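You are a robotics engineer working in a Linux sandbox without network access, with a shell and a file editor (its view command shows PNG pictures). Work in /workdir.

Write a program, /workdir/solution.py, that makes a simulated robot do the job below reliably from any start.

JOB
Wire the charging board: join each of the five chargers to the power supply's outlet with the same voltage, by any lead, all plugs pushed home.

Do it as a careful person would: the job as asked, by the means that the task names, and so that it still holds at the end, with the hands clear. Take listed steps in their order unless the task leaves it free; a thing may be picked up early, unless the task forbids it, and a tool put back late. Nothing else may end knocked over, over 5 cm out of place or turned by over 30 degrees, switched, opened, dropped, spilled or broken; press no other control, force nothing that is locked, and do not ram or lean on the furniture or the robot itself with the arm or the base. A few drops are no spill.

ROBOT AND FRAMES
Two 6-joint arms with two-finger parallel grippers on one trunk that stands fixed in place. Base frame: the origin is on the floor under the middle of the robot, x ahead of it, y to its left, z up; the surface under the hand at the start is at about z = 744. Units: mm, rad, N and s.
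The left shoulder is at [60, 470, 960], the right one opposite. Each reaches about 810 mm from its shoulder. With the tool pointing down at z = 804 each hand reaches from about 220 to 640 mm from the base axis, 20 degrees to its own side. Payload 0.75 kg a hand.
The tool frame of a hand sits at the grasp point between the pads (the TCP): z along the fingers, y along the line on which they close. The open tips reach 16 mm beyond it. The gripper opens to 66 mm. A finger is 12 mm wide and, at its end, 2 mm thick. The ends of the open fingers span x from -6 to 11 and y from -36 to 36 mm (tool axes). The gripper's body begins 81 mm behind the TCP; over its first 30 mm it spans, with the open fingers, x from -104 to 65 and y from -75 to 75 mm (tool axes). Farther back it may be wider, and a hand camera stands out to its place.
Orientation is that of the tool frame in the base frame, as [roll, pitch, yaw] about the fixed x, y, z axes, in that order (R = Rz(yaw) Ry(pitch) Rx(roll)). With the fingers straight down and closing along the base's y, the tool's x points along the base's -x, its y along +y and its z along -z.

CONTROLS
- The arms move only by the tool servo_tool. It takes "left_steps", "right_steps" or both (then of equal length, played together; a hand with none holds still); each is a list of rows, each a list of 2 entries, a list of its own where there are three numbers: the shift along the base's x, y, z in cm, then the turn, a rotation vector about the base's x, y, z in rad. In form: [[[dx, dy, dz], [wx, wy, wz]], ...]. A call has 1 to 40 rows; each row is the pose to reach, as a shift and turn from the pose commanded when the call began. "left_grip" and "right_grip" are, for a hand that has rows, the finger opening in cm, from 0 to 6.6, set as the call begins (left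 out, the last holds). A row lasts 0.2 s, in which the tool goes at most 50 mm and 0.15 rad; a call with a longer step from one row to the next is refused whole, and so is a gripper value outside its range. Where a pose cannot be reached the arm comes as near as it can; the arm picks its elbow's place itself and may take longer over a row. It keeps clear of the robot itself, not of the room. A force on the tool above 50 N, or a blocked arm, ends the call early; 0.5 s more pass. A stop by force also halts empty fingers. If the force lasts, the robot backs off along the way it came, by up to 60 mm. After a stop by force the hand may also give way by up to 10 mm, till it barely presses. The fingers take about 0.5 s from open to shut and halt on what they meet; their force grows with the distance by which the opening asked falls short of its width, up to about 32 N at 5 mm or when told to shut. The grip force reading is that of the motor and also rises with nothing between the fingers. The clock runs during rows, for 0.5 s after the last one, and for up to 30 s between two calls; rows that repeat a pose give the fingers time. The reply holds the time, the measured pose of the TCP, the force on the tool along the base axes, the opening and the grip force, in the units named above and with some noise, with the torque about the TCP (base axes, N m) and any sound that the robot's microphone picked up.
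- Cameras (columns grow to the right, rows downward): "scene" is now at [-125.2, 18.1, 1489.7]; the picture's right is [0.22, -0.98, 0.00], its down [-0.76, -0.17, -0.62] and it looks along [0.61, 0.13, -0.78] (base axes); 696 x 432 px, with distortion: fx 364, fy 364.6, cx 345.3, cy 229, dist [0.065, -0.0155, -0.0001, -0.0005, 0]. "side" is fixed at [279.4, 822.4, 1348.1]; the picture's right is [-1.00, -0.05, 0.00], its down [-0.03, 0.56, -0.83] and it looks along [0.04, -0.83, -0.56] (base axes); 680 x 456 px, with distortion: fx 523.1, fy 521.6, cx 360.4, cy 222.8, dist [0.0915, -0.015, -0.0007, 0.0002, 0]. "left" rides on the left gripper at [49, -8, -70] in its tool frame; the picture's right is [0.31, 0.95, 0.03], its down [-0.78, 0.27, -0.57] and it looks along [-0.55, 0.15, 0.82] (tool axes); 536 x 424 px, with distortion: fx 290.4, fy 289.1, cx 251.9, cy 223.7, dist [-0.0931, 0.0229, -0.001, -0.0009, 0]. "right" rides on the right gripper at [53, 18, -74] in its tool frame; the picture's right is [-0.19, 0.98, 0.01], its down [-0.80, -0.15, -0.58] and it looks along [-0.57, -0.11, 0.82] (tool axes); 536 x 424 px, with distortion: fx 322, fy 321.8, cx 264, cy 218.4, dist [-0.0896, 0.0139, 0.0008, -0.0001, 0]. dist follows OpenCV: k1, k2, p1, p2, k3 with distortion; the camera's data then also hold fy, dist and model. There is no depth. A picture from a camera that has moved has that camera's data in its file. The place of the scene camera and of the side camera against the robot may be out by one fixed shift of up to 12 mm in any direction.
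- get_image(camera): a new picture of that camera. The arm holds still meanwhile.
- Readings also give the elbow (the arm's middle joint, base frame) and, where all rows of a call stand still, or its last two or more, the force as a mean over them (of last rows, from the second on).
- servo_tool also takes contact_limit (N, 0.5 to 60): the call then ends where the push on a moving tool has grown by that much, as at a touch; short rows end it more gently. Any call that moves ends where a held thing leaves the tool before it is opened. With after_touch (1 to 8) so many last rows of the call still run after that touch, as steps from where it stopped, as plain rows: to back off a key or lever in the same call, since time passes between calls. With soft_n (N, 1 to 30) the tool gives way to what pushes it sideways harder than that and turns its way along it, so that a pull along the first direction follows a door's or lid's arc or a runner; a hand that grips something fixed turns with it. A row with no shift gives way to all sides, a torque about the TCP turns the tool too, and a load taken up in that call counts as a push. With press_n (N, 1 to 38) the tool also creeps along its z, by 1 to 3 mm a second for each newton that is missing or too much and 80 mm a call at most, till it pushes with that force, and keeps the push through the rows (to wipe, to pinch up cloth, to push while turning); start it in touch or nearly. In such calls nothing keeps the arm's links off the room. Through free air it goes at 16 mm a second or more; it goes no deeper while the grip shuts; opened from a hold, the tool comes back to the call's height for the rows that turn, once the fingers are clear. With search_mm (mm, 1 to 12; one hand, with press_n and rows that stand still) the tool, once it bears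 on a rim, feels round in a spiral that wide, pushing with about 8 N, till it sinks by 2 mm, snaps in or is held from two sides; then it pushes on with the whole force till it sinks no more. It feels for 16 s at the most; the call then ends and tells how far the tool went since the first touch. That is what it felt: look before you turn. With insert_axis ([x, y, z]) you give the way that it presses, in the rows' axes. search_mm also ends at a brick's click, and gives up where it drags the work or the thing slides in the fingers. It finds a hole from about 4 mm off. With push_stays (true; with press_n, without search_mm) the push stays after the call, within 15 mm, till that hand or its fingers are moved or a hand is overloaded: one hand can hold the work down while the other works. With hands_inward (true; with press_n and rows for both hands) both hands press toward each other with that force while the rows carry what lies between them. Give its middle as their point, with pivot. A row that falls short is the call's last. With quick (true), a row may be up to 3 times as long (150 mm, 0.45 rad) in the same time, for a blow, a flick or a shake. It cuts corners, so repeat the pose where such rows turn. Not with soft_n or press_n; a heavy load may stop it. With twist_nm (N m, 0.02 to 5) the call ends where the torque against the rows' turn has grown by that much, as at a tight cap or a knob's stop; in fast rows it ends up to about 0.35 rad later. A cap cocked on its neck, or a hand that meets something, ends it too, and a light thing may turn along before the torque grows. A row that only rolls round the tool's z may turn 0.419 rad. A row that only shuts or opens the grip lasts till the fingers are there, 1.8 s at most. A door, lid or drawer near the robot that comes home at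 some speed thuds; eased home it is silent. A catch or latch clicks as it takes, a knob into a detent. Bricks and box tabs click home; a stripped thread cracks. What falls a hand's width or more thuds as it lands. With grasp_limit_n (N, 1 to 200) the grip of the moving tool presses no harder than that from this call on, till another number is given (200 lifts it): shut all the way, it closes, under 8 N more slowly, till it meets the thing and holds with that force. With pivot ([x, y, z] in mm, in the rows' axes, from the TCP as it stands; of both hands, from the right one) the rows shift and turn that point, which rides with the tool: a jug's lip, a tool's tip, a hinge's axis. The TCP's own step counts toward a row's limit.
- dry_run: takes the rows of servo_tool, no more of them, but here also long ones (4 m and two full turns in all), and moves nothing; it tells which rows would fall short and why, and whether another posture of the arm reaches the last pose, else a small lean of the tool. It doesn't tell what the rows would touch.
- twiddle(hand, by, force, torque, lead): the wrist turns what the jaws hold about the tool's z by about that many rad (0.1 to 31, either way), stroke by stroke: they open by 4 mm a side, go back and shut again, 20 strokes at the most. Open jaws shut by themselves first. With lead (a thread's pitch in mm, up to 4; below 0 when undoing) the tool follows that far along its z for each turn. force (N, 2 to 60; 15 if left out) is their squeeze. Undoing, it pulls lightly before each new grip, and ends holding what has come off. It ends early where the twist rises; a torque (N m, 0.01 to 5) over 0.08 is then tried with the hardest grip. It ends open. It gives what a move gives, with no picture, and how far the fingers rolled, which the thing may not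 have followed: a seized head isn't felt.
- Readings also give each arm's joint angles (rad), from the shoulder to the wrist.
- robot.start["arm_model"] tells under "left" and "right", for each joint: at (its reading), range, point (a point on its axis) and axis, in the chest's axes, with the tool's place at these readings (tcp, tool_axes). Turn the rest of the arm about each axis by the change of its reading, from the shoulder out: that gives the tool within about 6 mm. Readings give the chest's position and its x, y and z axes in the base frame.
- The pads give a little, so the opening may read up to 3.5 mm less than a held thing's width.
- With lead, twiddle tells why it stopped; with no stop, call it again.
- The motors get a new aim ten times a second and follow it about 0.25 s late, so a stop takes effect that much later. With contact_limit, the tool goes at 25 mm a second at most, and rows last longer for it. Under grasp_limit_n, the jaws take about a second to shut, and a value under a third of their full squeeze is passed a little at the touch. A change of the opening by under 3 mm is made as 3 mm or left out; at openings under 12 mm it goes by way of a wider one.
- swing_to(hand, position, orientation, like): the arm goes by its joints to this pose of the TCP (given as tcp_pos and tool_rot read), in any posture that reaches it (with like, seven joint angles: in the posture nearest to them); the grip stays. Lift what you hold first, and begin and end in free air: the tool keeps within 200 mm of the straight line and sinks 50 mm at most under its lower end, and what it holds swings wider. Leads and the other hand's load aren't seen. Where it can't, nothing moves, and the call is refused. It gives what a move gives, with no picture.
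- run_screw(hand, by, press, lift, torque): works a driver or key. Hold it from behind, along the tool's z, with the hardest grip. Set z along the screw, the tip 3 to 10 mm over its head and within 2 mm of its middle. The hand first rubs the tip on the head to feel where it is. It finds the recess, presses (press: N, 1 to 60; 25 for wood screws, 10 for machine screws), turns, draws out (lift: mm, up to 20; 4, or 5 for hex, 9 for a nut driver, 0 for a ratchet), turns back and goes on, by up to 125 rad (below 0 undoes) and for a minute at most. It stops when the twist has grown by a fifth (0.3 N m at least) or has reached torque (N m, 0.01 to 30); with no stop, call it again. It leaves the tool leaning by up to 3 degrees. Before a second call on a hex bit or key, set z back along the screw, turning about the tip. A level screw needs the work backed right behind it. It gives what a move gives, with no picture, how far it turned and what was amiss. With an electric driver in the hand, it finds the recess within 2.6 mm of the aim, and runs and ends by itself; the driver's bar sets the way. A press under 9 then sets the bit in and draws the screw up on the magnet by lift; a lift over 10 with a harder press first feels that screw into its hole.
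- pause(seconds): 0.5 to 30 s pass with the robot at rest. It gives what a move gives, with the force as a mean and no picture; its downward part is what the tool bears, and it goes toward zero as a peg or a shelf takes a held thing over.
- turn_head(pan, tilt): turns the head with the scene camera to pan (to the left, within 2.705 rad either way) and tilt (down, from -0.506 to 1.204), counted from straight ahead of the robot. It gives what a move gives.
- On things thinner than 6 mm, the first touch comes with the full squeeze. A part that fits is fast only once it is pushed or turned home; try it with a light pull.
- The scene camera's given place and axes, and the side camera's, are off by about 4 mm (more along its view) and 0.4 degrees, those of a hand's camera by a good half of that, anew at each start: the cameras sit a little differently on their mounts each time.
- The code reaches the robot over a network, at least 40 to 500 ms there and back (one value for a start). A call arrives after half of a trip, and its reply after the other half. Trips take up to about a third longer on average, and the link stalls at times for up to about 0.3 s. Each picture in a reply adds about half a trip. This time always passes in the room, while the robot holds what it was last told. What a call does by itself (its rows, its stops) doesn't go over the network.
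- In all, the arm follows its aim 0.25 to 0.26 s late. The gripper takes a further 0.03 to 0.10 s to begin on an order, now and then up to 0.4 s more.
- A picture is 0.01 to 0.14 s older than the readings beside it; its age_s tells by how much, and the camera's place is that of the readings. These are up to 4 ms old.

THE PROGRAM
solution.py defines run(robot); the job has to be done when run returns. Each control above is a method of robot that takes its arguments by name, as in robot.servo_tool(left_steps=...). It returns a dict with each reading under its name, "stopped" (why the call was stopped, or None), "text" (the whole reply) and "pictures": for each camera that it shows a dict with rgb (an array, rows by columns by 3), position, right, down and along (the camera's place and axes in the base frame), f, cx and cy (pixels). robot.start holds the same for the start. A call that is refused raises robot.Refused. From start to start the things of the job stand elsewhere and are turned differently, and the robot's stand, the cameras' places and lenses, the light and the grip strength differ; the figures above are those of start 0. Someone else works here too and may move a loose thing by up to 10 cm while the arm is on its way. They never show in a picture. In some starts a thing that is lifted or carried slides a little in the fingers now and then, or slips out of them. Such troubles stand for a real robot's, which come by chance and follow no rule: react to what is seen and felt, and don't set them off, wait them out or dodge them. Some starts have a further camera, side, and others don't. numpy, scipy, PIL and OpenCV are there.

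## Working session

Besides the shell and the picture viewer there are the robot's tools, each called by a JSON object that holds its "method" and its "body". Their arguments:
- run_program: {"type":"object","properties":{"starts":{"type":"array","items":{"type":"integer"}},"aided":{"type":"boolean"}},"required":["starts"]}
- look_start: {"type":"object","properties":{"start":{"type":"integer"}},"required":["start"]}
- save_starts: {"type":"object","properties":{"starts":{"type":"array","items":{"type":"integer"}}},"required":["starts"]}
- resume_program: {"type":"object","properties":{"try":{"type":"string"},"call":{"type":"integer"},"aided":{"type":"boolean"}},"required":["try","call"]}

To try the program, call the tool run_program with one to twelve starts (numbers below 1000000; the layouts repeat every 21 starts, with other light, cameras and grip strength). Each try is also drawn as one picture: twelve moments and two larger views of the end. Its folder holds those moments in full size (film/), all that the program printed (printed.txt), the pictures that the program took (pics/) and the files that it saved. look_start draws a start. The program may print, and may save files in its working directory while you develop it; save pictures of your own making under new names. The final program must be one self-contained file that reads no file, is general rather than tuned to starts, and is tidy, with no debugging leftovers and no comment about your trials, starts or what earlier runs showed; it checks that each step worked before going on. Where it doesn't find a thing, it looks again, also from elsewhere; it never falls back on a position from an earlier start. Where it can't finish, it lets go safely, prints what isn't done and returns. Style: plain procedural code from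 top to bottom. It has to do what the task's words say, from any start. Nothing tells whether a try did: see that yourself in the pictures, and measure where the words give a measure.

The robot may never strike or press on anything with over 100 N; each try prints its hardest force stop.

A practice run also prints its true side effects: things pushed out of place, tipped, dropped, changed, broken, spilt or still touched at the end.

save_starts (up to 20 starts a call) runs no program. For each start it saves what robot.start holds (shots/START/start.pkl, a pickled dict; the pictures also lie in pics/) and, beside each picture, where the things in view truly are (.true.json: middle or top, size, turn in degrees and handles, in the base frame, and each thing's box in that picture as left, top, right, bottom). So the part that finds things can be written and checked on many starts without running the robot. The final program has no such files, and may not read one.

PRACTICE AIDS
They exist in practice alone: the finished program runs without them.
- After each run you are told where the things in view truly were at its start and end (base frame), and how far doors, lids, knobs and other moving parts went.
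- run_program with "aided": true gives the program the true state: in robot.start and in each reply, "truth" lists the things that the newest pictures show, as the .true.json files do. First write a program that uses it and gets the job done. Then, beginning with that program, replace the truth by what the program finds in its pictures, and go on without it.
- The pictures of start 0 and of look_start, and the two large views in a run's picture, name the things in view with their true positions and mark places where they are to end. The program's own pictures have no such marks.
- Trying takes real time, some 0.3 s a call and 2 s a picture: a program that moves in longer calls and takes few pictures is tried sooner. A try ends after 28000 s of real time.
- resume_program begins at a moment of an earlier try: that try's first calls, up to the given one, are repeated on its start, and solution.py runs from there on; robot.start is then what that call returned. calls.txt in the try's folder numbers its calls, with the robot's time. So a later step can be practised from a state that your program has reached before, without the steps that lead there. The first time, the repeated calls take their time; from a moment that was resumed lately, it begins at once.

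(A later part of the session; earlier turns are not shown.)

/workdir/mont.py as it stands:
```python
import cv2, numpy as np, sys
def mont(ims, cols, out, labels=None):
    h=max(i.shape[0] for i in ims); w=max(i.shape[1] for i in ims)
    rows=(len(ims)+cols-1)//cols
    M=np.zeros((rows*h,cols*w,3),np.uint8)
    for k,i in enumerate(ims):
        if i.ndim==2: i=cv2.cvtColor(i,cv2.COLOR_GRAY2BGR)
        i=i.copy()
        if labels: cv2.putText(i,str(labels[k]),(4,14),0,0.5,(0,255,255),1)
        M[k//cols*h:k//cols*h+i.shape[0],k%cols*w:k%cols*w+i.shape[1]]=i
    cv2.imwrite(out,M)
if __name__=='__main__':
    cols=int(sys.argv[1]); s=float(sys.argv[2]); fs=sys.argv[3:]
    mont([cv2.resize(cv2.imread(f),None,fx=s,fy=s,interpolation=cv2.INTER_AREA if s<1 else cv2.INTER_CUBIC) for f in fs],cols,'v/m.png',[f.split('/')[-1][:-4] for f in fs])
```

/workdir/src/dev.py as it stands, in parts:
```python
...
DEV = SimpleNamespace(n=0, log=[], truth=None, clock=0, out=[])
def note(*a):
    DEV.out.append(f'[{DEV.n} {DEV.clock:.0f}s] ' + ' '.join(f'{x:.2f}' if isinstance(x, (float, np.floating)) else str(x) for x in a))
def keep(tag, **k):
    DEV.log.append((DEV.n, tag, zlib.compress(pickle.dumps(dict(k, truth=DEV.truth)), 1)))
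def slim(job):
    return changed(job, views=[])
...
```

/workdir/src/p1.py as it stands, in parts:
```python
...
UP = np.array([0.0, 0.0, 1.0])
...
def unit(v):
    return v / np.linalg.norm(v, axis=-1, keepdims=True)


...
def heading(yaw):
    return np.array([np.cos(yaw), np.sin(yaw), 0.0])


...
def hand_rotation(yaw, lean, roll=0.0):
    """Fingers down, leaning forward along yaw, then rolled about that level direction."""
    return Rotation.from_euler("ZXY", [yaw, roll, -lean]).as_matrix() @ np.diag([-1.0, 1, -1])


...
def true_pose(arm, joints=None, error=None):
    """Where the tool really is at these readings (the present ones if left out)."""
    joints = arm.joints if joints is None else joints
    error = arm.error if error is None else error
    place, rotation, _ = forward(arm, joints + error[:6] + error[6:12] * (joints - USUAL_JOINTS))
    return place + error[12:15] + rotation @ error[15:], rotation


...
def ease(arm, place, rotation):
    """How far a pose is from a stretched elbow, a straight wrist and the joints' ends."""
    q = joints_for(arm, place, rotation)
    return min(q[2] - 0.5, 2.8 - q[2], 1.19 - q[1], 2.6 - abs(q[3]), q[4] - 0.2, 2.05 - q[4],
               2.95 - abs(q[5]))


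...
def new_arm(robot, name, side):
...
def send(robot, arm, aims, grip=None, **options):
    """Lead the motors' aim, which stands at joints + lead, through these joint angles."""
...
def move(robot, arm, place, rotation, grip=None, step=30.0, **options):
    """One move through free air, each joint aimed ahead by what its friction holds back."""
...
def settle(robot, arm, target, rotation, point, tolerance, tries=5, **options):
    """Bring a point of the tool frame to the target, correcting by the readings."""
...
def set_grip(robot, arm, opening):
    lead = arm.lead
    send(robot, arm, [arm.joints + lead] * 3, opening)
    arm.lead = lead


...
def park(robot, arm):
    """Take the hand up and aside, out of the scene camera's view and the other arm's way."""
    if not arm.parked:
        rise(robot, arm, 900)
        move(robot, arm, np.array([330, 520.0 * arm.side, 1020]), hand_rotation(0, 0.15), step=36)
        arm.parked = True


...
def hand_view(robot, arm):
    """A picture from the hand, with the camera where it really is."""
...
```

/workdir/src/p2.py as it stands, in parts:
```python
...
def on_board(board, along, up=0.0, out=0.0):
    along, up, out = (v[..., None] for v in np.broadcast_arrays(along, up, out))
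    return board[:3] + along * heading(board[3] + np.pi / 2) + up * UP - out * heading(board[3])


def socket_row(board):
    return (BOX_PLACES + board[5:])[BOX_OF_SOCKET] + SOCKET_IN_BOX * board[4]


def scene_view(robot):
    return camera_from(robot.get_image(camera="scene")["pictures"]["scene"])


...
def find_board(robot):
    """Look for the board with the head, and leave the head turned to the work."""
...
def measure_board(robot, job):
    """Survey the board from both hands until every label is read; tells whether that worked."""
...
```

View /workdir/v/m.png

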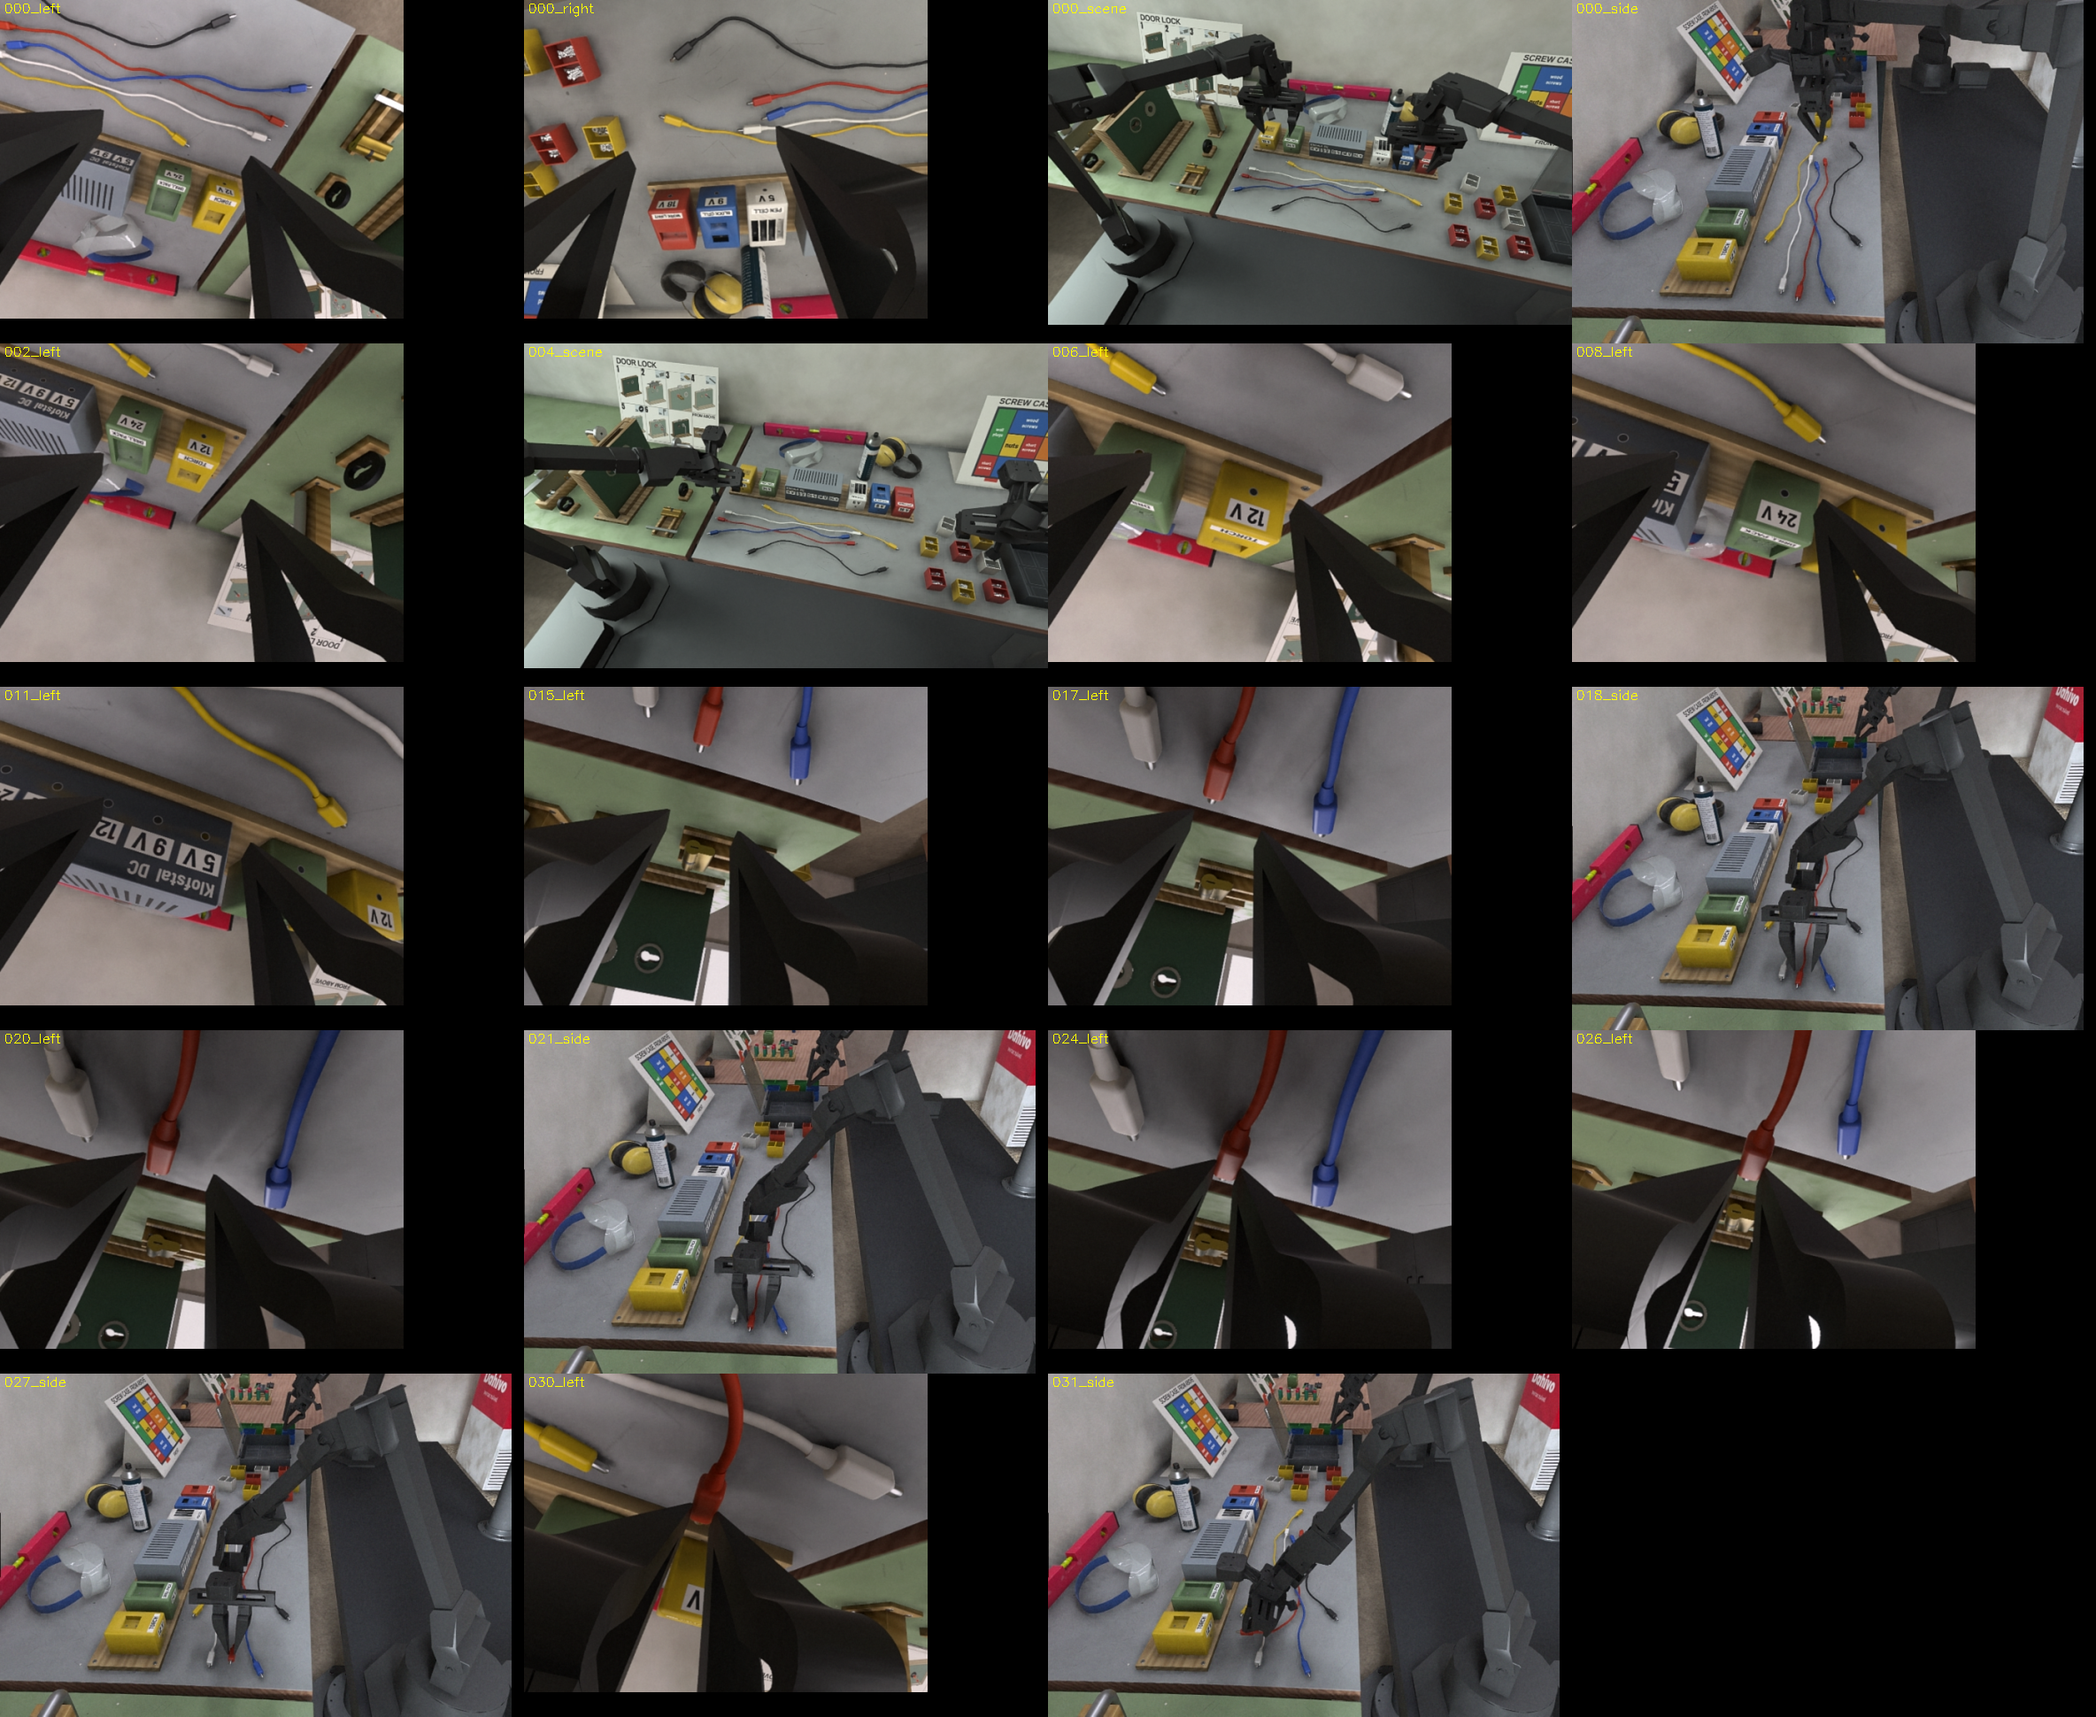

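```bash
cd /workdir && python3 mont.py 2 1.3 $(for s in 0 6 11; do ls runs/007_start$s/pics/*_scene.png | tail -1; done) start0/pics/000_side.png
```

```text
(no output)
```

View /workdir/v/m.png

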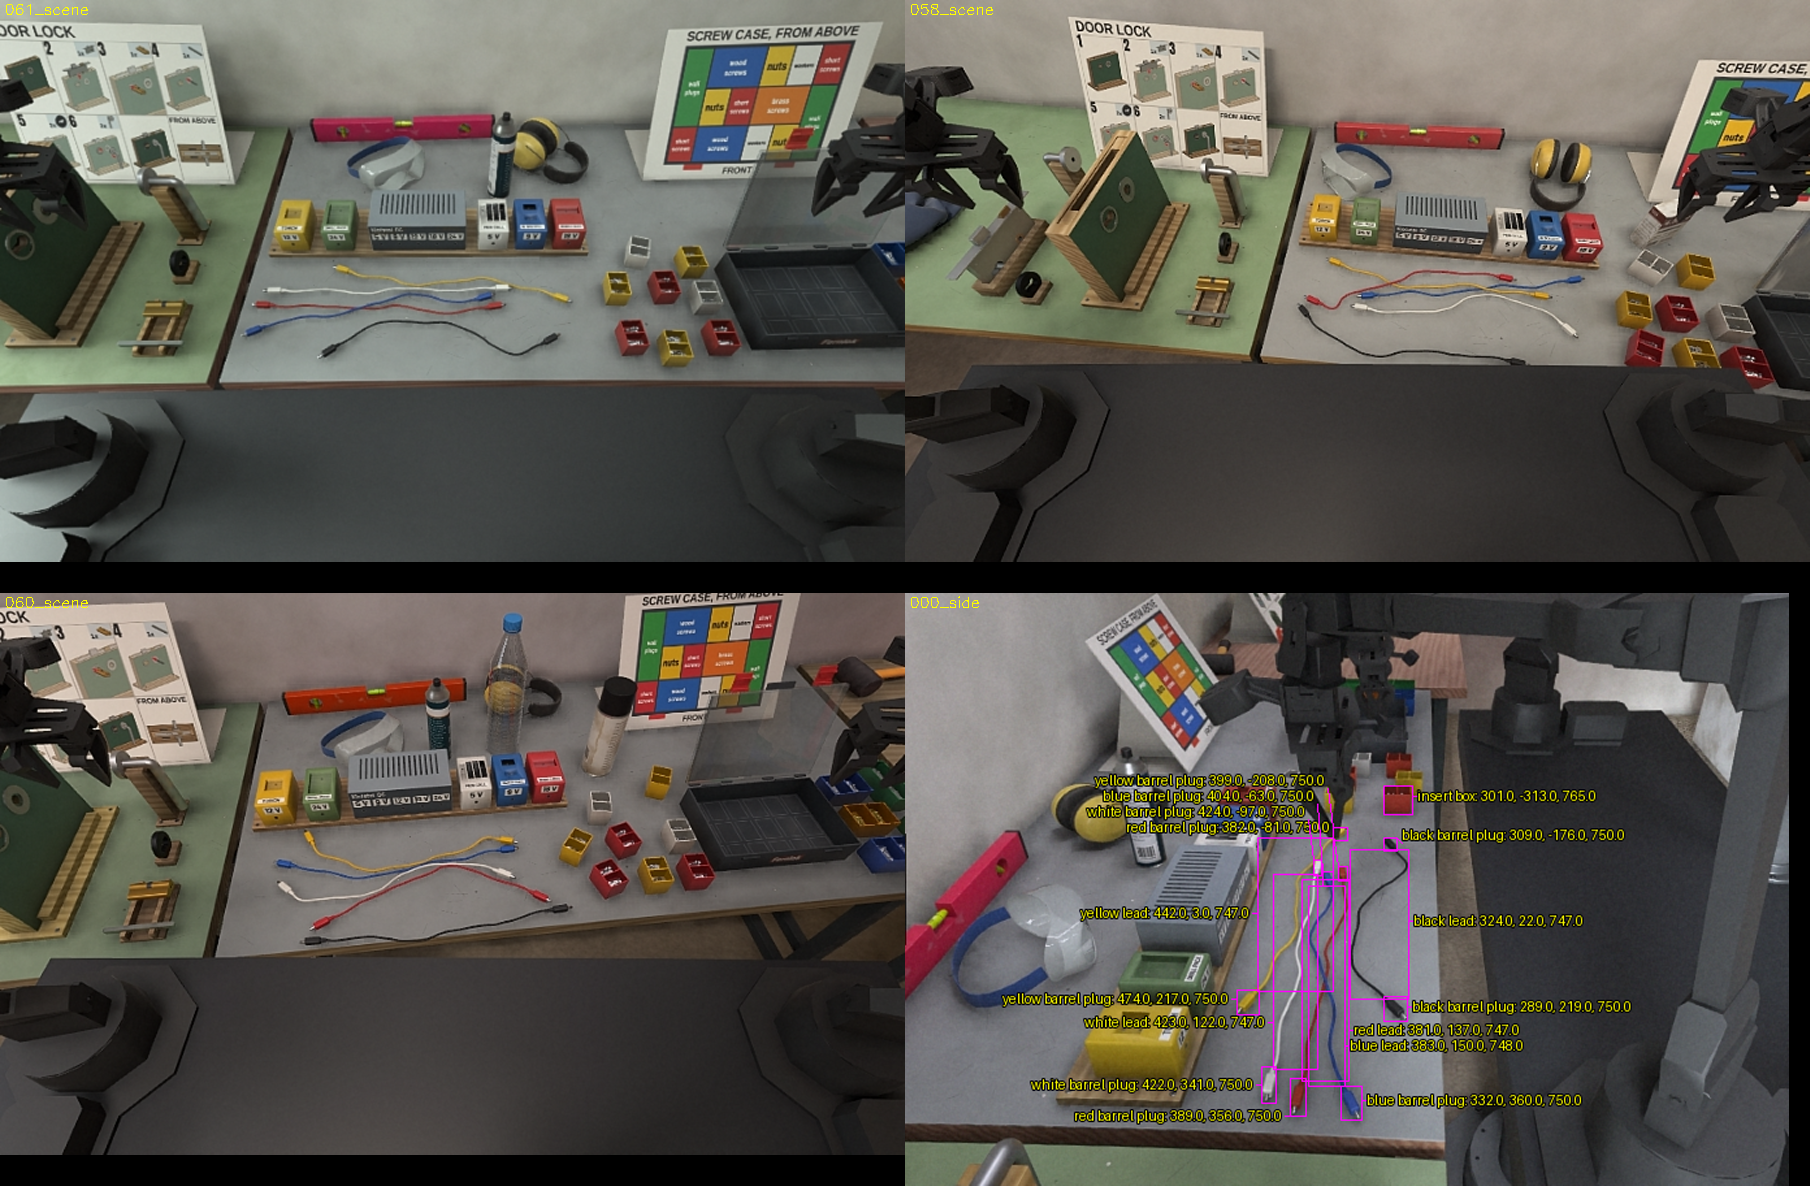

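```bash
cd /workdir && ls runs; d=$(dirname $(ls runs/*/pics/031_side.png | head -1)); echo $d; python3 - <<E
import cv2,numpy as np
from mont import mont
d='$d'
C=[('017_left',170,70),('020_left',95,100),('020_left',215,150),('020_left',372,195),('024_left',240,165),('026_left',245,165),('030_left',245,170),('030_left',455,135),('030_left',60,105),('006_left',430,45)]
ims=[]
for n,x,y in C:
    i=cv2.imread(f'{d}/{n}.png'); i=cv2.copyMakeBorder(i,70,70,70,70,0); c=i[y+5:y+135,x+5:x+135]
    ims.append(cv2.resize(np.uint8(255*(c/255)**.7),None,fx=3,fy=3,interpolation=cv2.INTER_CUBIC))
mont(ims,5,'v/m.png',[c[0] for c in C])
E
cat e4.py | head -80; python3 -c "
import json;t=json.load(open('shots/0/pics/000_scene.true.json'));print(type(t));print([x for x in (t if isinstance(t,list) else t['things']) if 'red' in x['name']])"
```

```text
003_start0
004_start0
005_start0
005_start1
005_start5
005_start8
006_start0
006_start1
007_start0
007_start11
007_start6
runs/003_start0/pics
def run(robot):
    init(robot); rng=np.random.default_rng(0); D=[]
    for h in SIDE:
        p=np.array([440,150*SIDE[h],860.]);R=toolR(0,.45,-SIDE[h]*.3); q0,_=ik(h,p,R)
        move(h,p,R)
        e=np.zeros(6)
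        for k in range(45):
            e=rng.uniform(-1,1,6)*[.03,.02,.03,.06,.04,.06] if k%3==0 else e+rng.uniform(-1,1,6)*.005
            p,R,_=fk(h,q0+e); r=move(h,p,R,hold=0 if k<24 else 2)
            D.append((h,q0+e,{k:v for k,v in r.items() if k.startswith(h)}))
        move(h,[300,350*SIDE[h],950],toolR(0,.4))
    pickle.dump(D,open('D.pkl','wb'))
<class 'dict'>
[{'name': 'red lead', 'centre': [381.0, 137.0, 747.0], 'corners': [[379.0, -61.0, 750.0], [379.0, -61.0, 750.0], [388.0, 336.0, 750.0], [388.0, 336.0, 750.0]], 'top_z': 750.0, 'box': [270, 235, 425, 266]}, {'name': 'red barrel plug', 'centre': [389.0, 356.0, 750.0], 'size': [11.0, 11.0, 44.0], 'yaw': -7.0, 'tilt': 90, 'foot_top_z': [744.0, 756.0], 'box': [254, 231, 270, 237]}, {'name': 'red barrel plug', 'centre': [382.0, -81.0, 750.0], 'size': [11.0, 11.0, 44.0], 'yaw': 26.0, 'tilt': 90, 'foot_top_z': [744.0, 756.0], 'box': [425, 263, 444, 269]}]
```

View /workdir/v/m.png

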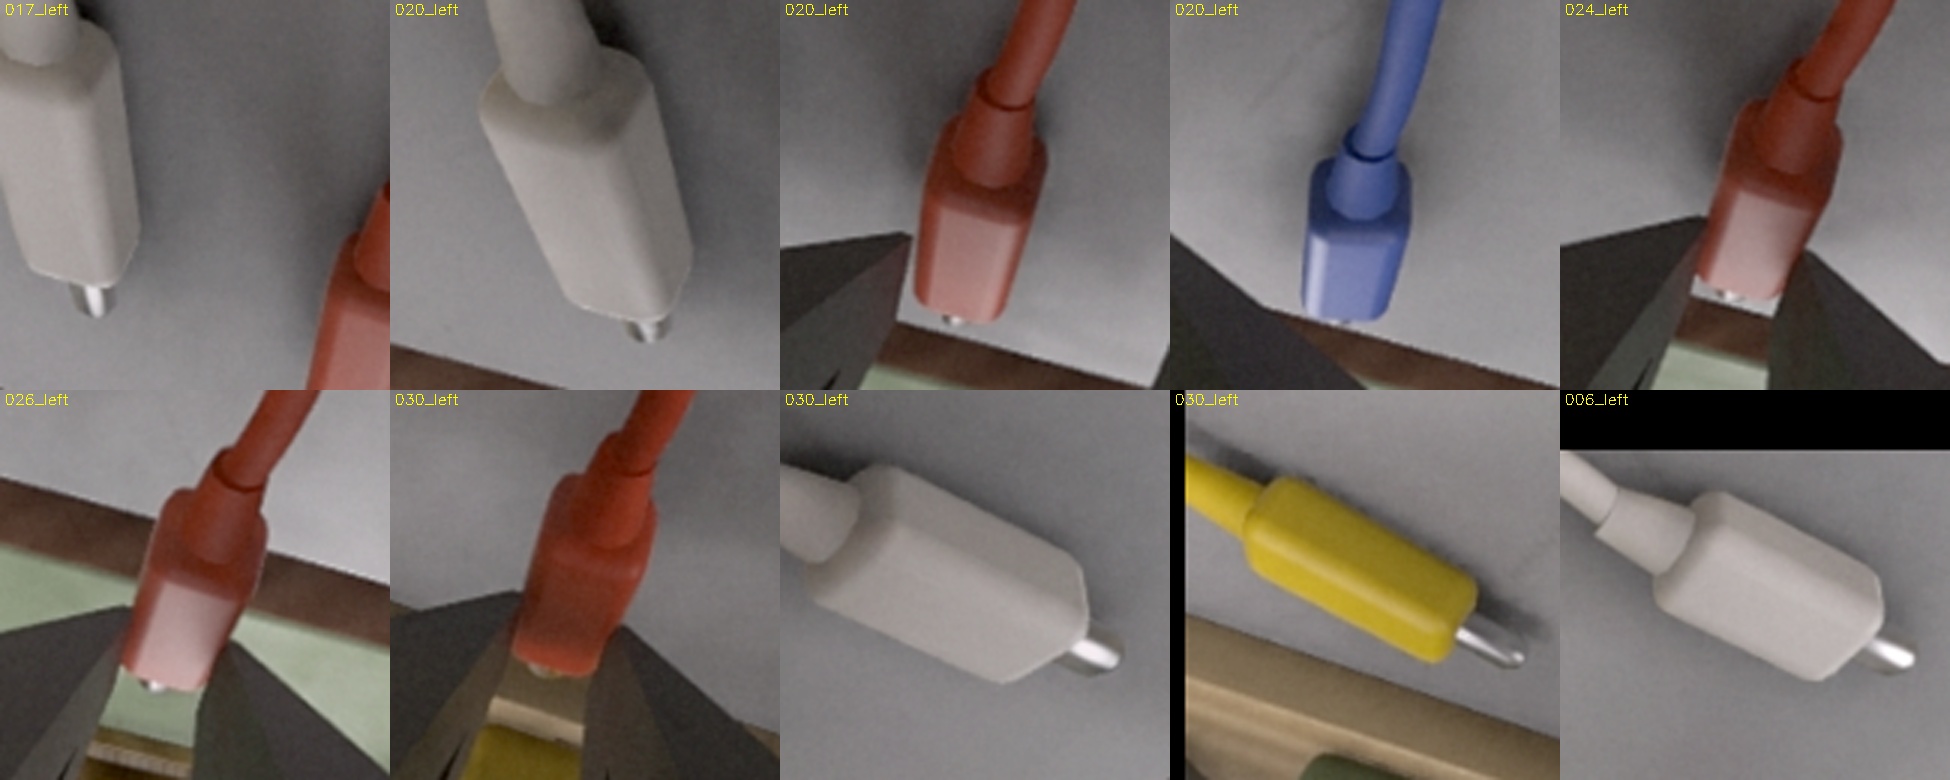

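```bash
cd /workdir && cat > e6.py <<'E'
def truth_plugs():
    T = DEV.truth if isinstance(DEV.truth, list) else DEV.truth['things']
    out = {}
    for t in T:
        if t['name'].endswith('lead'):
            c = t['name'].split()[0]; K = np.array(t['corners'])
            for p in T:
                if p['name'] == c + ' barrel plug':
                    m = np.array(p['centre']); k = K[np.linalg.norm(K - m, axis=1).argmin()]
                    out.setdefault(c, []).append((m, unit(m - k)))
    for c in out: out[c].sort(key=lambda v: -v[0][1])
    return out
def shot(robot, arm, tag):
    v = hand_view(robot, arm); keep(tag, view=v); return v
def where(job, arm, point):
    p, R = true_pose(arm); d = p + R @ point - job.board[:3]
    return np.array([d @ heading(job.board[3] + np.pi / 2), d[2], -d @ heading(job.board[3])])
def one(robot, job, arm, colour, end, socket, lean, roll, off, mode):
    scene_view(robot); c, a = truth_plugs()[colour][end]
    yaw = np.arctan2(a[1], a[0]); k = job.board[4]
    R = hand_rotation(yaw, lean)
    G = np.array([3.5, 0, 16.3 + (4.85 * np.sin(lean) - 5.5 * k) / np.cos(lean)])
    table = job.board[2] - 31; note('PLUG', colour, c, a, 'ease', ease(arm, c - R @ G, R), 'table', table)
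    c = np.r_[c[:2], table + 5.5]
    move(robot, arm, c + 110 * UP - R @ G, R, grip=26)
    for h in (55, 20):
        settle(robot, arm, c + h * UP, R, G, 1.5); shot(robot, arm, 'look')
    move(robot, arm, c - 10 * UP - R @ G, R, step=3, contact_limit=6)
    note('touch', arm.stopped, where(job, arm, G), arm.force); shot(robot, arm, 'down')
    set_grip(robot, arm, 0); note('closed', arm.opening, where(job, arm, G), arm.force); shot(robot, arm, 'closed')
    move(robot, arm, c + 60 * UP - R @ G, R); shot(robot, arm, 'lifted'); note(arm.opening)
    axis = R.T @ heading(yaw); tip = G + 22 * k * axis
    R = hand_rotation(job.board[3], lean, roll); s = socket_row(job.board)[socket]
    move(robot, arm, on_board(job.board, s, 35, 30) - R @ tip, R)
    settle(robot, arm, on_board(job.board, s, 0, 20), R, tip, 1); shot(robot, arm, 'front20')
    settle(robot, arm, on_board(job.board, s + off[0], off[1], 6), R, tip, .7); shot(robot, arm, 'front6')
    note('front', where(job, arm, tip) - [s, 0, 0], arm.force, truth_plugs().get(colour))
    if mode == 'search':
        r = send(robot, arm, [arm.joints + arm.lead] * 3, press_n=25, search_mm=5, insert_axis=heading(job.board[3]).tolist())
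        note(r['text'])
        shot(robot, arm, 'in'); note('in', where(job, arm, tip) - [s, 0, 0], arm.force, truth_plugs().get(colour))
    else:
        for d in (2, -2, -6, -10, -15, -20, -28):
            move(robot, arm, on_board(job.board, s + off[0], off[1], d) - R @ tip, R, step=40)
            shot(robot, arm, 'in'); note('push', d, where(job, arm, tip) - [s, 0, 0], arm.force, truth_plugs().get(colour))
    arm.lead = arm.lead; send(robot, arm, [arm.joints] * 2); note('relaxed', where(job, arm, tip) - [s, 0, 0], arm.force)
    set_grip(robot, arm, 20); shot(robot, arm, 'open'); note('open', where(job, arm, tip) - [s, 0, 0], truth_plugs().get(colour))
    p, _ = true_pose(arm); move(robot, arm, p - 50 * R[:, 2], R); shot(robot, arm, 'after')
    note('after', truth_plugs().get(colour), on_board(job.board, s, 0, 12 * k))
    park(robot, arm)
def run(robot):
    job = SimpleNamespace(arms=[new_arm(robot, "left", 1), new_arm(robot, "right", -1)])
    for arm in job.arms: park(robot, arm)
    job.first_board = find_board(robot)
    ok = measure_board(robot, job)
    note(ok, job.board); keep('cal', job=slim(job), scene=scene_view(robot))
    L, R = job.arms
    one(robot, job, L, 'white', 0, 0, .4, 0, (0, 0), 'plain')
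    one(robot, job, R, 'black', 1, 9, .4, 0, (0, 0), 'search')
    one(robot, job, L, 'blue', 0, 1, .4, 0, (0, 0), 'search')
    one(robot, job, R, 'yellow', 1, 7, .4, 0, (0, 0), 'plain')
E
cat > mk.sh <<'E'
#!/bin/bash
cd /workdir; for f in "$@"; do cat $f; echo; done > solution.py; python3 -m py_compile solution.py
E
chmod +x mk.sh; ./mk.sh src/p1.py src/p2.py e6.py src/dev.py
```

```text
(no output)
```

{"method": "run_program", "body": {"starts": [0], "aided": true}}

```text
start 0: the program ran to its end; ended at 285 s after 204 calls; force stops 3, the hardest at 60 N; side effects: none; picture: runs/008_start0/film.png
truly, at the start (base frame, mm): black lead middle [324.0, 22.0, 747.0]; black barrel plug middle [289.0, 219.0, 750.0], turned -37.0 degrees; black barrel plug middle [309.0, -176.0, 750.0], turned -121.0 degrees; red lead middle [381.0, 137.0, 747.0]; red barrel plug middle [389.0, 356.0, 750.0], turned -7.0 degrees; red barrel plug middle [382.0, -81.0, 750.0], turned 26.0 degrees; white lead middle [423.0, 122.0, 747.0]; white barrel plug middle [422.0, 341.0, 750.0], turned -166.0 degrees; white barrel plug middle [424.0, -97.0, 750.0], turned 25.0 degrees; blue lead middle [383.0, 150.0, 748.0]; blue barrel plug middle [332.0, 360.0, 750.0], turned -117.0 degrees; blue barrel plug middle [404.0, -63.0, 750.0], turned -76.0 degrees; yellow lead middle [442.0, 3.0, 747.0]; yellow barrel plug middle [474.0, 217.0, 750.0], turned -151.0 degrees; yellow barrel plug middle [399.0, -208.0, 750.0], turned -27.0 degrees; insert box middle [301.0, -313.0, 765.0], turned -87.0 degrees
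truly, at the end (base frame, mm): black lead middle [407.0, -77.0, 761.0]; black barrel plug middle [312.0, 113.0, 750.0], turned 84.0 degrees; black barrel plug middle [501.0, -233.0, 779.0], turned 85.0 degrees; red lead middle [376.0, 137.0, 747.0]; red barrel plug middle [389.0, 356.0, 750.0], turned -116.0 degrees; red barrel plug middle [382.0, -81.0, 750.0], turned 42.0 degrees; white lead middle [405.0, 166.0, 756.0]; white barrel plug middle [503.0, 316.0, 779.0], turned -140.0 degrees; white barrel plug middle [421.0, -44.0, 750.0], turned -75.0 degrees; blue lead middle [396.0, 132.0, 757.0]; blue barrel plug middle [503.0, 226.0, 780.0], turned -18.0 degrees; blue barrel plug middle [409.0, -61.0, 750.0], turned -129.0 degrees; yellow lead middle [427.0, 63.0, 755.0]; yellow barrel plug middle [484.0, 263.0, 750.0], turned 175.0 degrees; yellow barrel plug middle [502.0, -83.0, 779.0], turned 94.0 degrees; left case latch middle [543.0, -568.0, 986.0], turned to 85.0 degrees (shut 0.0, open 85.0)
truly, parts that move: left case latch turns from 0 (shut) to 85 (open) degrees: 85 at the start, 85 to 85 on the way, 85 at the end
```

```bash
cd /workdir && sed 's/array//g' runs/008_start0/notes.txt | grep -v -E '^(left|right)_(tcp|tool|joint|elbow|torq|finger)|^chest|^head' | cut -c1-250
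```

```text
[46 108s] True [519.36  60.77 782.97  -0.02   1.    -0.61  -0.43  -0.23   0.18   0.39   0.68]
[48 108s] PLUG white [422. 341. 750.] [0. 1. 0.] ease 0.55 table 751.97
[54 122s] REPLY servo_tool ["stopped in row 11 (left hand): the force on the tool changed by as much as was asked; the commanded pose now lies on the row's line, as far along as the tool got"]
[54 122s] touch stopped in row 11 (left hand): the force on the tool changed by as much as was asked; the commanded pose now lies on the row's line, as far along as the tool got [280.13 -29.44 102.86] [ 2.5 -2.5  2.6]
[56 123s] closed 10.10 [280.04 -29.3  101.65] [ 4.84 -2.7   1.38]
[59 125s] 10.10
[71 138s] front [0.37 0.05 5.91] [-2.8  1.7 -1.9] [(([484., 316., 779.]), ([1., 0., 0.])), (([424., -54., 750.]), ([ 0.2 , -0.98, -0.05]))]
[73 139s] push 2 [-1.89  0.11  2.7 ] [-4.7  2.5  2.2] [(([488., 315., 778.]), ([1.  , 0.05, 0.  ])), (([424., -54., 750.]), ([ 0.2 , -0.98, -0.05]))]
[75 140s] push -2 [-0.11 -0.6  -1.73] [-5.3  1.4  1.6] [(([492., 316., 778.]), ([1., 0., 0.])), (([424., -53., 750.]), ([ 0.2 , -0.98, -0.05]))]
[77 141s] push -6 [-0.16  0.43 -5.32] [-7.6  0.8  3.3] [(([496., 316., 779.]), ([1., 0., 0.])), (([424., -53., 750.]), ([ 0.2 , -0.98, -0.05]))]
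[79 142s] push -10 [-0.4   0.59 -6.91] [-14.3   2.8   7.6] [(([498., 316., 779.]), ([1., 0., 0.])), (([424., -52., 750.]), ([ 0.2 , -0.98, -0.05]))]
[80 144s] REPLY servo_tool ['heard: snap', 'heard: snap']
[81 144s] push -15 [ -0.24   0.42 -12.59] [-19.9   6.6  12.4] [(([503., 316., 779.]), ([1., 0., 0.])), (([424., -51., 750.]), ([ 0.2 , -0.98, -0.05]))]
[83 145s] push -20 [ -0.09  -0.61 -13.87] [-31.9   8.8  21.7] [(([503., 316., 779.]), ([1.  , 0.  , 0.05])), (([424., -51., 750.]), ([ 0.2 , -0.98, -0.05]))]
[84 146s] REPLY servo_tool ['stops so far: 1, the hardest at 59 N\nstopped in row 1 (left hand): the force on the tool passed its limit at 59 N (the readings are from after the stop); the commanded pose is now the measured one']
[85 146s] push -28 [  0.08  -1.25 -14.15] [-1.8 -0.8  5.7] [(([503., 316., 778.]), ([1., 0., 0.])), (([424., -51., 750.]), ([ 0.2 , -0.98, -0.05]))]
[86 148s] REPLY servo_tool ['stops so far: 1, the hardest at 59 N']
[86 148s] relaxed [  0.06  -1.23 -14.16] [-0.4  -0.7   5.28]
[87 150s] REPLY servo_tool ['stops so far: 1, the hardest at 59 N']
[88 150s] open [  0.6   -0.95 -14.02] [(([503., 316., 779.]), ([1.  , 0.  , 0.05])), (([424., -51., 750.]), ([ 0.2 , -0.98, -0.05]))]
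[89 151s] REPLY servo_tool ['stops so far: 1, the hardest at 59 N']
[90 151s] after [(([503., 316., 779.]), ([1.  , 0.  , 0.05])), (([424., -51., 750.]), ([ 0.2 , -0.98, -0.05]))] [511.65 312.32 782.97]
[91 152s] REPLY servo_tool ['stops so far: 1, the hardest at 59 N']
[92 155s] REPLY servo_tool ['stops so far: 1, the hardest at 59 N']
[93 155s] PLUG black [ 309. -176.  750.] [ 0.51 -0.86  0.  ] ease 0.50 table 751.97
[94 160s] REPLY servo_tool ['stops so far: 1, the hardest at 59 N']
[95 161s] REPLY servo_tool ['stops so far: 1, the hardest at 59 N']
[96 162s] REPLY servo_tool ['stops so far: 1, the hardest at 59 N']
[98 163s] REPLY servo_tool ['stops so far: 1, the hardest at 59 N']
[100 166s] REPLY servo_tool ["stops so far: 1, the hardest at 59 N\nstopped in row 10 (right hand): the force on the tool changed by as much as was asked; the commanded pose now lies on the row's line, as far along as the tool got"]
[100 166s] touch stopped in row 10 (right hand): the force on the tool changed by as much as was asked; the commanded pose now lies on the row's line, as far along as the tool got [-240.96  -29.74  206.56] [-1.9  0.1  3.3]
[102 168s] REPLY servo_tool ['stops so far: 1, the hardest at 59 N']
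[102 168s] closed 9.90 [-240.85  -29.64  206.69] [-1.91 -2.61  0.63]
[104 170s] REPLY servo_tool ['stops so far: 1, the hardest at 59 N']
[105 170s] 9.90
[106 173s] REPLY servo_tool ['stops so far: 1, the hardest at 59 N']
[107 174s] REPLY servo_tool ['stops so far: 1, the hardest at 59 N']
[108 175s] REPLY servo_tool ['stops so far: 1, the hardest at 59 N']
[109 176s] REPLY servo_tool ['stops so far: 1, the hardest at 59 N']
[110 177s] REPLY servo_tool ['stops so far: 1, the hardest at 59 N']
[111 177s] REPLY servo_tool ['stops so far: 1, the hardest at 59 N']
[113 179s] REPLY servo_tool ['stops so far: 1, the hardest at 59 N']
[114 180s] REPLY servo_tool ['stops so far: 1, the hardest at 59 N']
[115 181s] REPLY servo_tool ['stops so far: 1, the hardest at 59 N']
[116 182s] REPLY servo_tool ['stops so far: 1, the hardest at 59 N']
[117 182s] REPLY servo_tool ['stops so far: 1, the hardest at 59 N']
[118 182s] front [-1.14  0.19  5.24] [ 1.1  0.5 -3.6] [(([307., 120., 750.]), ([-0.15,  0.99,  0.  ])), (([ 490., -235.,  778.]), ([1., 0., 0.]))]
[119 187s] REPLY servo_tool ['heard: snap\nstops so far: 1, the hardest at 59 N\nstopped in row 3 (right hand): it sank and bears again, or is held from two sides; the commanded pose is now the measured one', 'heard: snap']
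[119 187s] clock: 186.8
left_ft_force: [0.8, -0.1, -0.1]
left_mean force: [0.32, -0.11, 0.02]
left_opening: 20.0
right_ft_force: [-0.1, -0.6, 3.3]
right_mean force: [-14.18, -6.7, 2.41]
right_opening: 9.9
right joints allow a turn about the tool's z of: [2.094, -4.014]
the right tool went since the first touch: [6.4, -0.1, 0.2]
heard: snap
stops so far: 1, the hardest at 59 N
stopped in row 3 (right hand): it sank and bears again, or is held from two sides; the commanded pose is now the measured one
[120 187s] in [ 1.02  1.28 -6.39] [-14.18  -6.7    2.41] [(([307., 116., 750.]), ([-0.2 ,  0.98,  0.  ])), (([ 501., -234.,  780.]), ([ 1.  ,  0.  , -0.05]))]
[121 188s] REPLY servo_tool ['stops so far: 1, the hardest at 59 N']
[121 188s] relaxed [ 1.02  1.28 -6.29] [-0.06  0.83  2.67]
[122 190s] REPLY servo_tool ['stops so far: 1, the hardest at 59 N']
[123 190s] open [ 1.66  1.62 -7.73] [(([307., 116., 750.]), ([-0.2 ,  0.98,  0.  ])), (([ 501., -234.,  780.]), ([ 1.  ,  0.  , -0.05]))]
[124 191s] REPLY servo_tool ['stops so far: 1, the hardest at 59 N']
[125 191s] after [(([307., 116., 750.]), ([-0.2 ,  0.98,  0.  ])), (([ 501., -234.,  780.]), ([ 1.  ,  0.  , -0.05]))] [ 502.3  -240.71  782.97]
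[126 192s] REPLY servo_tool ['stops so far: 1, the hardest at 59 N']
[127 195s] REPLY servo_tool ['stops so far: 1, the hardest at 59 N']
[128 195s] PLUG blue [332. 360. 750.] [-0.54  0.84  0.  ] ease 0.10 table 751.97
[129 201s] REPLY servo_tool ['stops so far: 1, the hardest at 59 N']
[130 202s] REPLY servo_tool ['stops so far: 1, the hardest at 59 N']
[132 203s] REPLY servo_tool ['stops so far: 1, the hardest at 59 N']
[134 206s] REPLY servo_tool ["stops so far: 1, the hardest at 59 N\nstopped in row 11 (left hand): the force on the tool changed by as much as was asked; the commanded pose now lies on the row's line, as far along as the tool got"]
[134 206s] touch stopped in row 11 (left hand): the force on the tool changed by as much as was asked; the commanded pose now lies on the row's line, as far along as the tool got [296.06 -30.26 192.32] [-0.7  0.7  2.3]
[136 208s] REPLY servo_tool ['stops so far: 1, the hardest at 59 N']
[136 208s] closed 9.90 [296.17 -30.16 192.12] [-1.75  1.55  1.29]
[138 210s] REPLY servo_tool ['stops so far: 1, the hardest at 59 N']
[139 210s] 9.90
[140 216s] REPLY servo_tool ['stops so far: 1, the hardest at 59 N']
[141 217s] REPLY servo_tool ['stops so far: 1, the hardest at 59 N']
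[142 217s] REPLY servo_tool ['stops so far: 1, the hardest at 59 N']
[143 218s] REPLY servo_tool ['stops so far: 1, the hardest at 59 N']
[144 219s] REPLY servo_tool ['stops so far: 1, the hardest at 59 N']
[145 220s] REPLY servo_tool ['stops so far: 1, the hardest at 59 N']
[147 221s] REPLY servo_tool ['stops so far: 1, the hardest at 59 N']
[148 222s] REPLY servo_tool ['stops so far: 1, the hardest at 59 N']
[149 223s] REPLY servo_tool ['stops so far: 1, the hardest at 59 N']
[150 224s] REPLY servo_tool ['stops so far: 1, the hardest at 59 N']
[151 224s] front [ 0.02 -0.54  5.59] [ 2.3 -0.6 -2.5] [(([483., 226., 778.]), ([1., 0., 0.])), (([407., -60., 750.]), ([ 0.41, -0.91,  0.  ]))]
[152 229s] REPLY servo_tool ['heard: snap\nstops so far: 1, the hardest at 59 N\nstopped in row 3 (left hand): it sank and bears again, or is held from two sides; the commanded pose is now the measured one', 'heard: snap']
[152 229s] clock: 228.8
left_ft_force: [-0.1, -2.5, 4.4]
left_mean force: [-12.55, 5.91, 4.29]
left_opening: 9.9
right_ft_force: [0.8, -0.5, 0.9]
right_mean force: [0.59, 0.14, 0.39]
right_opening: 20.0
left joints allow a turn about the tool's z of: [3.84, -2.269]
the left tool went since the first touch: [6.6, -0.1, 0.3]
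heard: snap
stops so far: 1, the hardest at 59 N
stopped in row 3 (left hand): it sank and bears again, or is held from two sides; the commanded pose is now the measured one
[153 229s] in [ -0.13  -0.   -14.67] [-12.55   5.91   4.29] [(([503., 226., 780.]), ([ 1.  ,  0.  , -0.05])), (([408., -61., 750.]), ([ 0.39, -0.92,  0.  ]))]
[154 230s] REPLY servo_tool ['stops so far: 1, the hardest at 59 N']
[154 230s] relaxed [ -0.11   0.   -14.67] [ 0.66 -1.25  4.77]
[155 232s] REPLY servo_tool ['stops so far: 1, the hardest at 59 N']
[156 232s] open [ -1.14   0.01 -14.19] [(([503., 226., 780.]), ([ 1.  ,  0.  , -0.05])), (([408., -61., 750.]), ([ 0.39, -0.92,  0.  ]))]
[157 234s] REPLY servo_tool ['stops so far: 1, the hardest at 59 N']
[158 234s] after [(([503., 226., 780.]), ([ 1.  ,  0.  , -0.05])), (([408., -61., 750.]), ([ 0.39, -0.92,  0.  ]))] [510.11 221.52 782.97]
[159 235s] REPLY servo_tool ['stops so far: 1, the hardest at 59 N']
[160 238s] REPLY servo_tool ['stops so far: 1, the hardest at 59 N']
[161 238s] PLUG yellow [ 399. -208.  750.] [-0.45 -0.89  0.  ] ease 0.04 table 751.97
[162 244s] REPLY servo_tool ['stops so far: 1, the hardest at 59 N']
[163 246s] REPLY servo_tool ['stops so far: 1, the hardest at 59 N']
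[164 246s] REPLY servo_tool ['stops so far: 1, the hardest at 59 N']
[166 248s] REPLY servo_tool ['stops so far: 1, the hardest at 59 N']
[168 251s] REPLY servo_tool ["stops so far: 1, the hardest at 59 N\nstopped in row 11 (right hand): the force on the tool changed by as much as was asked; the commanded pose now lies on the row's line, as far along as the tool got"]
[168 251s] touch stopped in row 11 (right hand): the force on the tool changed by as much as was asked; the commanded pose now lies on the row's line, as far along as the tool got [-270.93  -29.7   116.15] [1.2 2.7 2.7]
[170 253s] REPLY servo_tool ['stops so far: 1, the hardest at 59 N']
[170 253s] closed 9.90 [-271.64  -29.72  115.11] [2.98 1.69 0.93]
[172 254s] REPLY servo_tool ['stops so far: 1, the hardest at 59 N']
[173 254s] 9.90
[174 260s] REPLY servo_tool ['stops so far: 1, the hardest at 59 N']
[175 261s] REPLY servo_tool ['stops so far: 1, the hardest at 59 N']
[176 262s] REPLY servo_tool ['stops so far: 1, the hardest at 59 N']
[177 263s] REPLY servo_tool ['stops so far: 1, the hardest at 59 N']
[178 263s] REPLY servo_tool ['stops so far: 1, the hardest at 59 N']
[179 264s] REPLY servo_tool ['stops so far: 1, the hardest at 59 N']
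[181 266s] REPLY servo_tool ['stops so far: 1, the hardest at 59 N']
[182 266s] REPLY servo_tool ['stops so far: 1, the hardest at 59 N']
[183 266s] front [ 0.62 -0.02  5.97] [-6.4 -6.   1.4] [(([484., 264., 750.]), ([0.39, 0.92, 0.  ])), (([490., -83., 779.]), ([1.  , 0.  , 0.05]))]
[184 268s] REPLY servo_tool ['stops so far: 1, the hardest at 59 N']
[185 268s] push 2 [ 0.61 -0.88  3.13] [-6.5 -5.5  1.4] [(([484., 264., 750.]), ([0.39, 0.92, 0.  ])), (([493., -83., 778.]), ([1.  , 0.  , 0.05]))]
[186 269s] REPLY servo_tool ['stops so far: 1, the hardest at 59 N']
[187 269s] push -2 [ 0.73 -0.85  0.95] [-9.8 -8.3  2.6] [(([484., 264., 750.]), ([0.39, 0.92, 0.  ])), (([495., -83., 778.]), ([1.  , 0.  , 0.05]))]
[188 270s] REPLY servo_tool ['stops so far: 1, the hardest at 59 N']
[189 270s] push -6 [ 0.78 -0.97 -1.09] [-16.5 -13.4   6.3] [(([484., 264., 750.]), ([0.39, 0.92, 0.  ])), (([497., -83., 778.]), ([1.  , 0.  , 0.05]))]
[190 271s] REPLY servo_tool ['heard: snap\nstops so far: 1, the hardest at 59 N', 'heard: snap']
[191 271s] push -10 [ 0.41 -0.89 -6.06] [-19.3 -14.2   8.4] [(([484., 263., 750.]), ([0.45, 0.89, 0.  ])), (([502., -83., 778.]), ([1., 0., 0.]))]
[192 272s] REPLY servo_tool ['stops so far: 1, the hardest at 59 N']
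[193 272s] push -15 [ 0.39 -0.97 -6.34] [-29.9 -21.5  14.6] [(([484., 263., 750.]), ([0.45, 0.89, 0.  ])), (([502., -83., 778.]), ([1., 0., 0.]))]
[194 274s] REPLY servo_tool ['stops so far: 2, the hardest at 60 N\nstopped in row 1 (right hand): the force on the tool passed its limit at 60 N (the readings are from after the stop); the commanded pose is now the measured one']
[195 274s] push -20 [ 0.63 -0.88 -6.  ] [-0.7 -1.4  5.1] [(([484., 263., 750.]), ([0.45, 0.89, 0.  ])), (([502., -83., 778.]), ([1., 0., 0.]))]
[196 275s] REPLY servo_tool ['stops so far: 3, the hardest at 60 N\nstopped in row 1 (right hand): the force on the tool passed its limit at 50 N (the readings are from after the stop); the commanded pose is now the measured one']
[197 275s] push -28 [ 0.5  -1.02 -5.99] [-2.9 -1.8  3.1] [(([484., 263., 750.]), ([0.45, 0.89, 0.  ])), (([502., -83., 779.]), ([1.  , 0.  , 0.05]))]
[198 277s] REPLY servo_tool ['stops so far: 3, the hardest at 60 N']
[198 277s] relaxed [ 0.5  -0.99 -6.01] [-2.52 -2.07  3.54]
[199 278s] REPLY servo_tool ['stops so far: 3, the hardest at 60 N']
[200 278s] open [ 2.26 -0.58 -7.46] [(([484., 263., 750.]), ([0.45, 0.89, 0.  ])), (([502., -83., 779.]), ([1.  , 0.  , 0.05]))]
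[201 280s] REPLY servo_tool ['stops so far: 3, the hardest at 60 N']
[202 280s] after [(([484., 263., 750.]), ([0.45, 0.89, 0.  ])), (([502., -83., 779.]), ([1.  , 0.  , 0.05]))] [504.85 -89.83 782.97]
[203 281s] REPLY servo_tool ['stops so far: 3, the hardest at 60 N']
[204 285s] REPLY servo_tool ['stops so far: 3, the hardest at 60 N']
[204 285s] cpu 17.22
```

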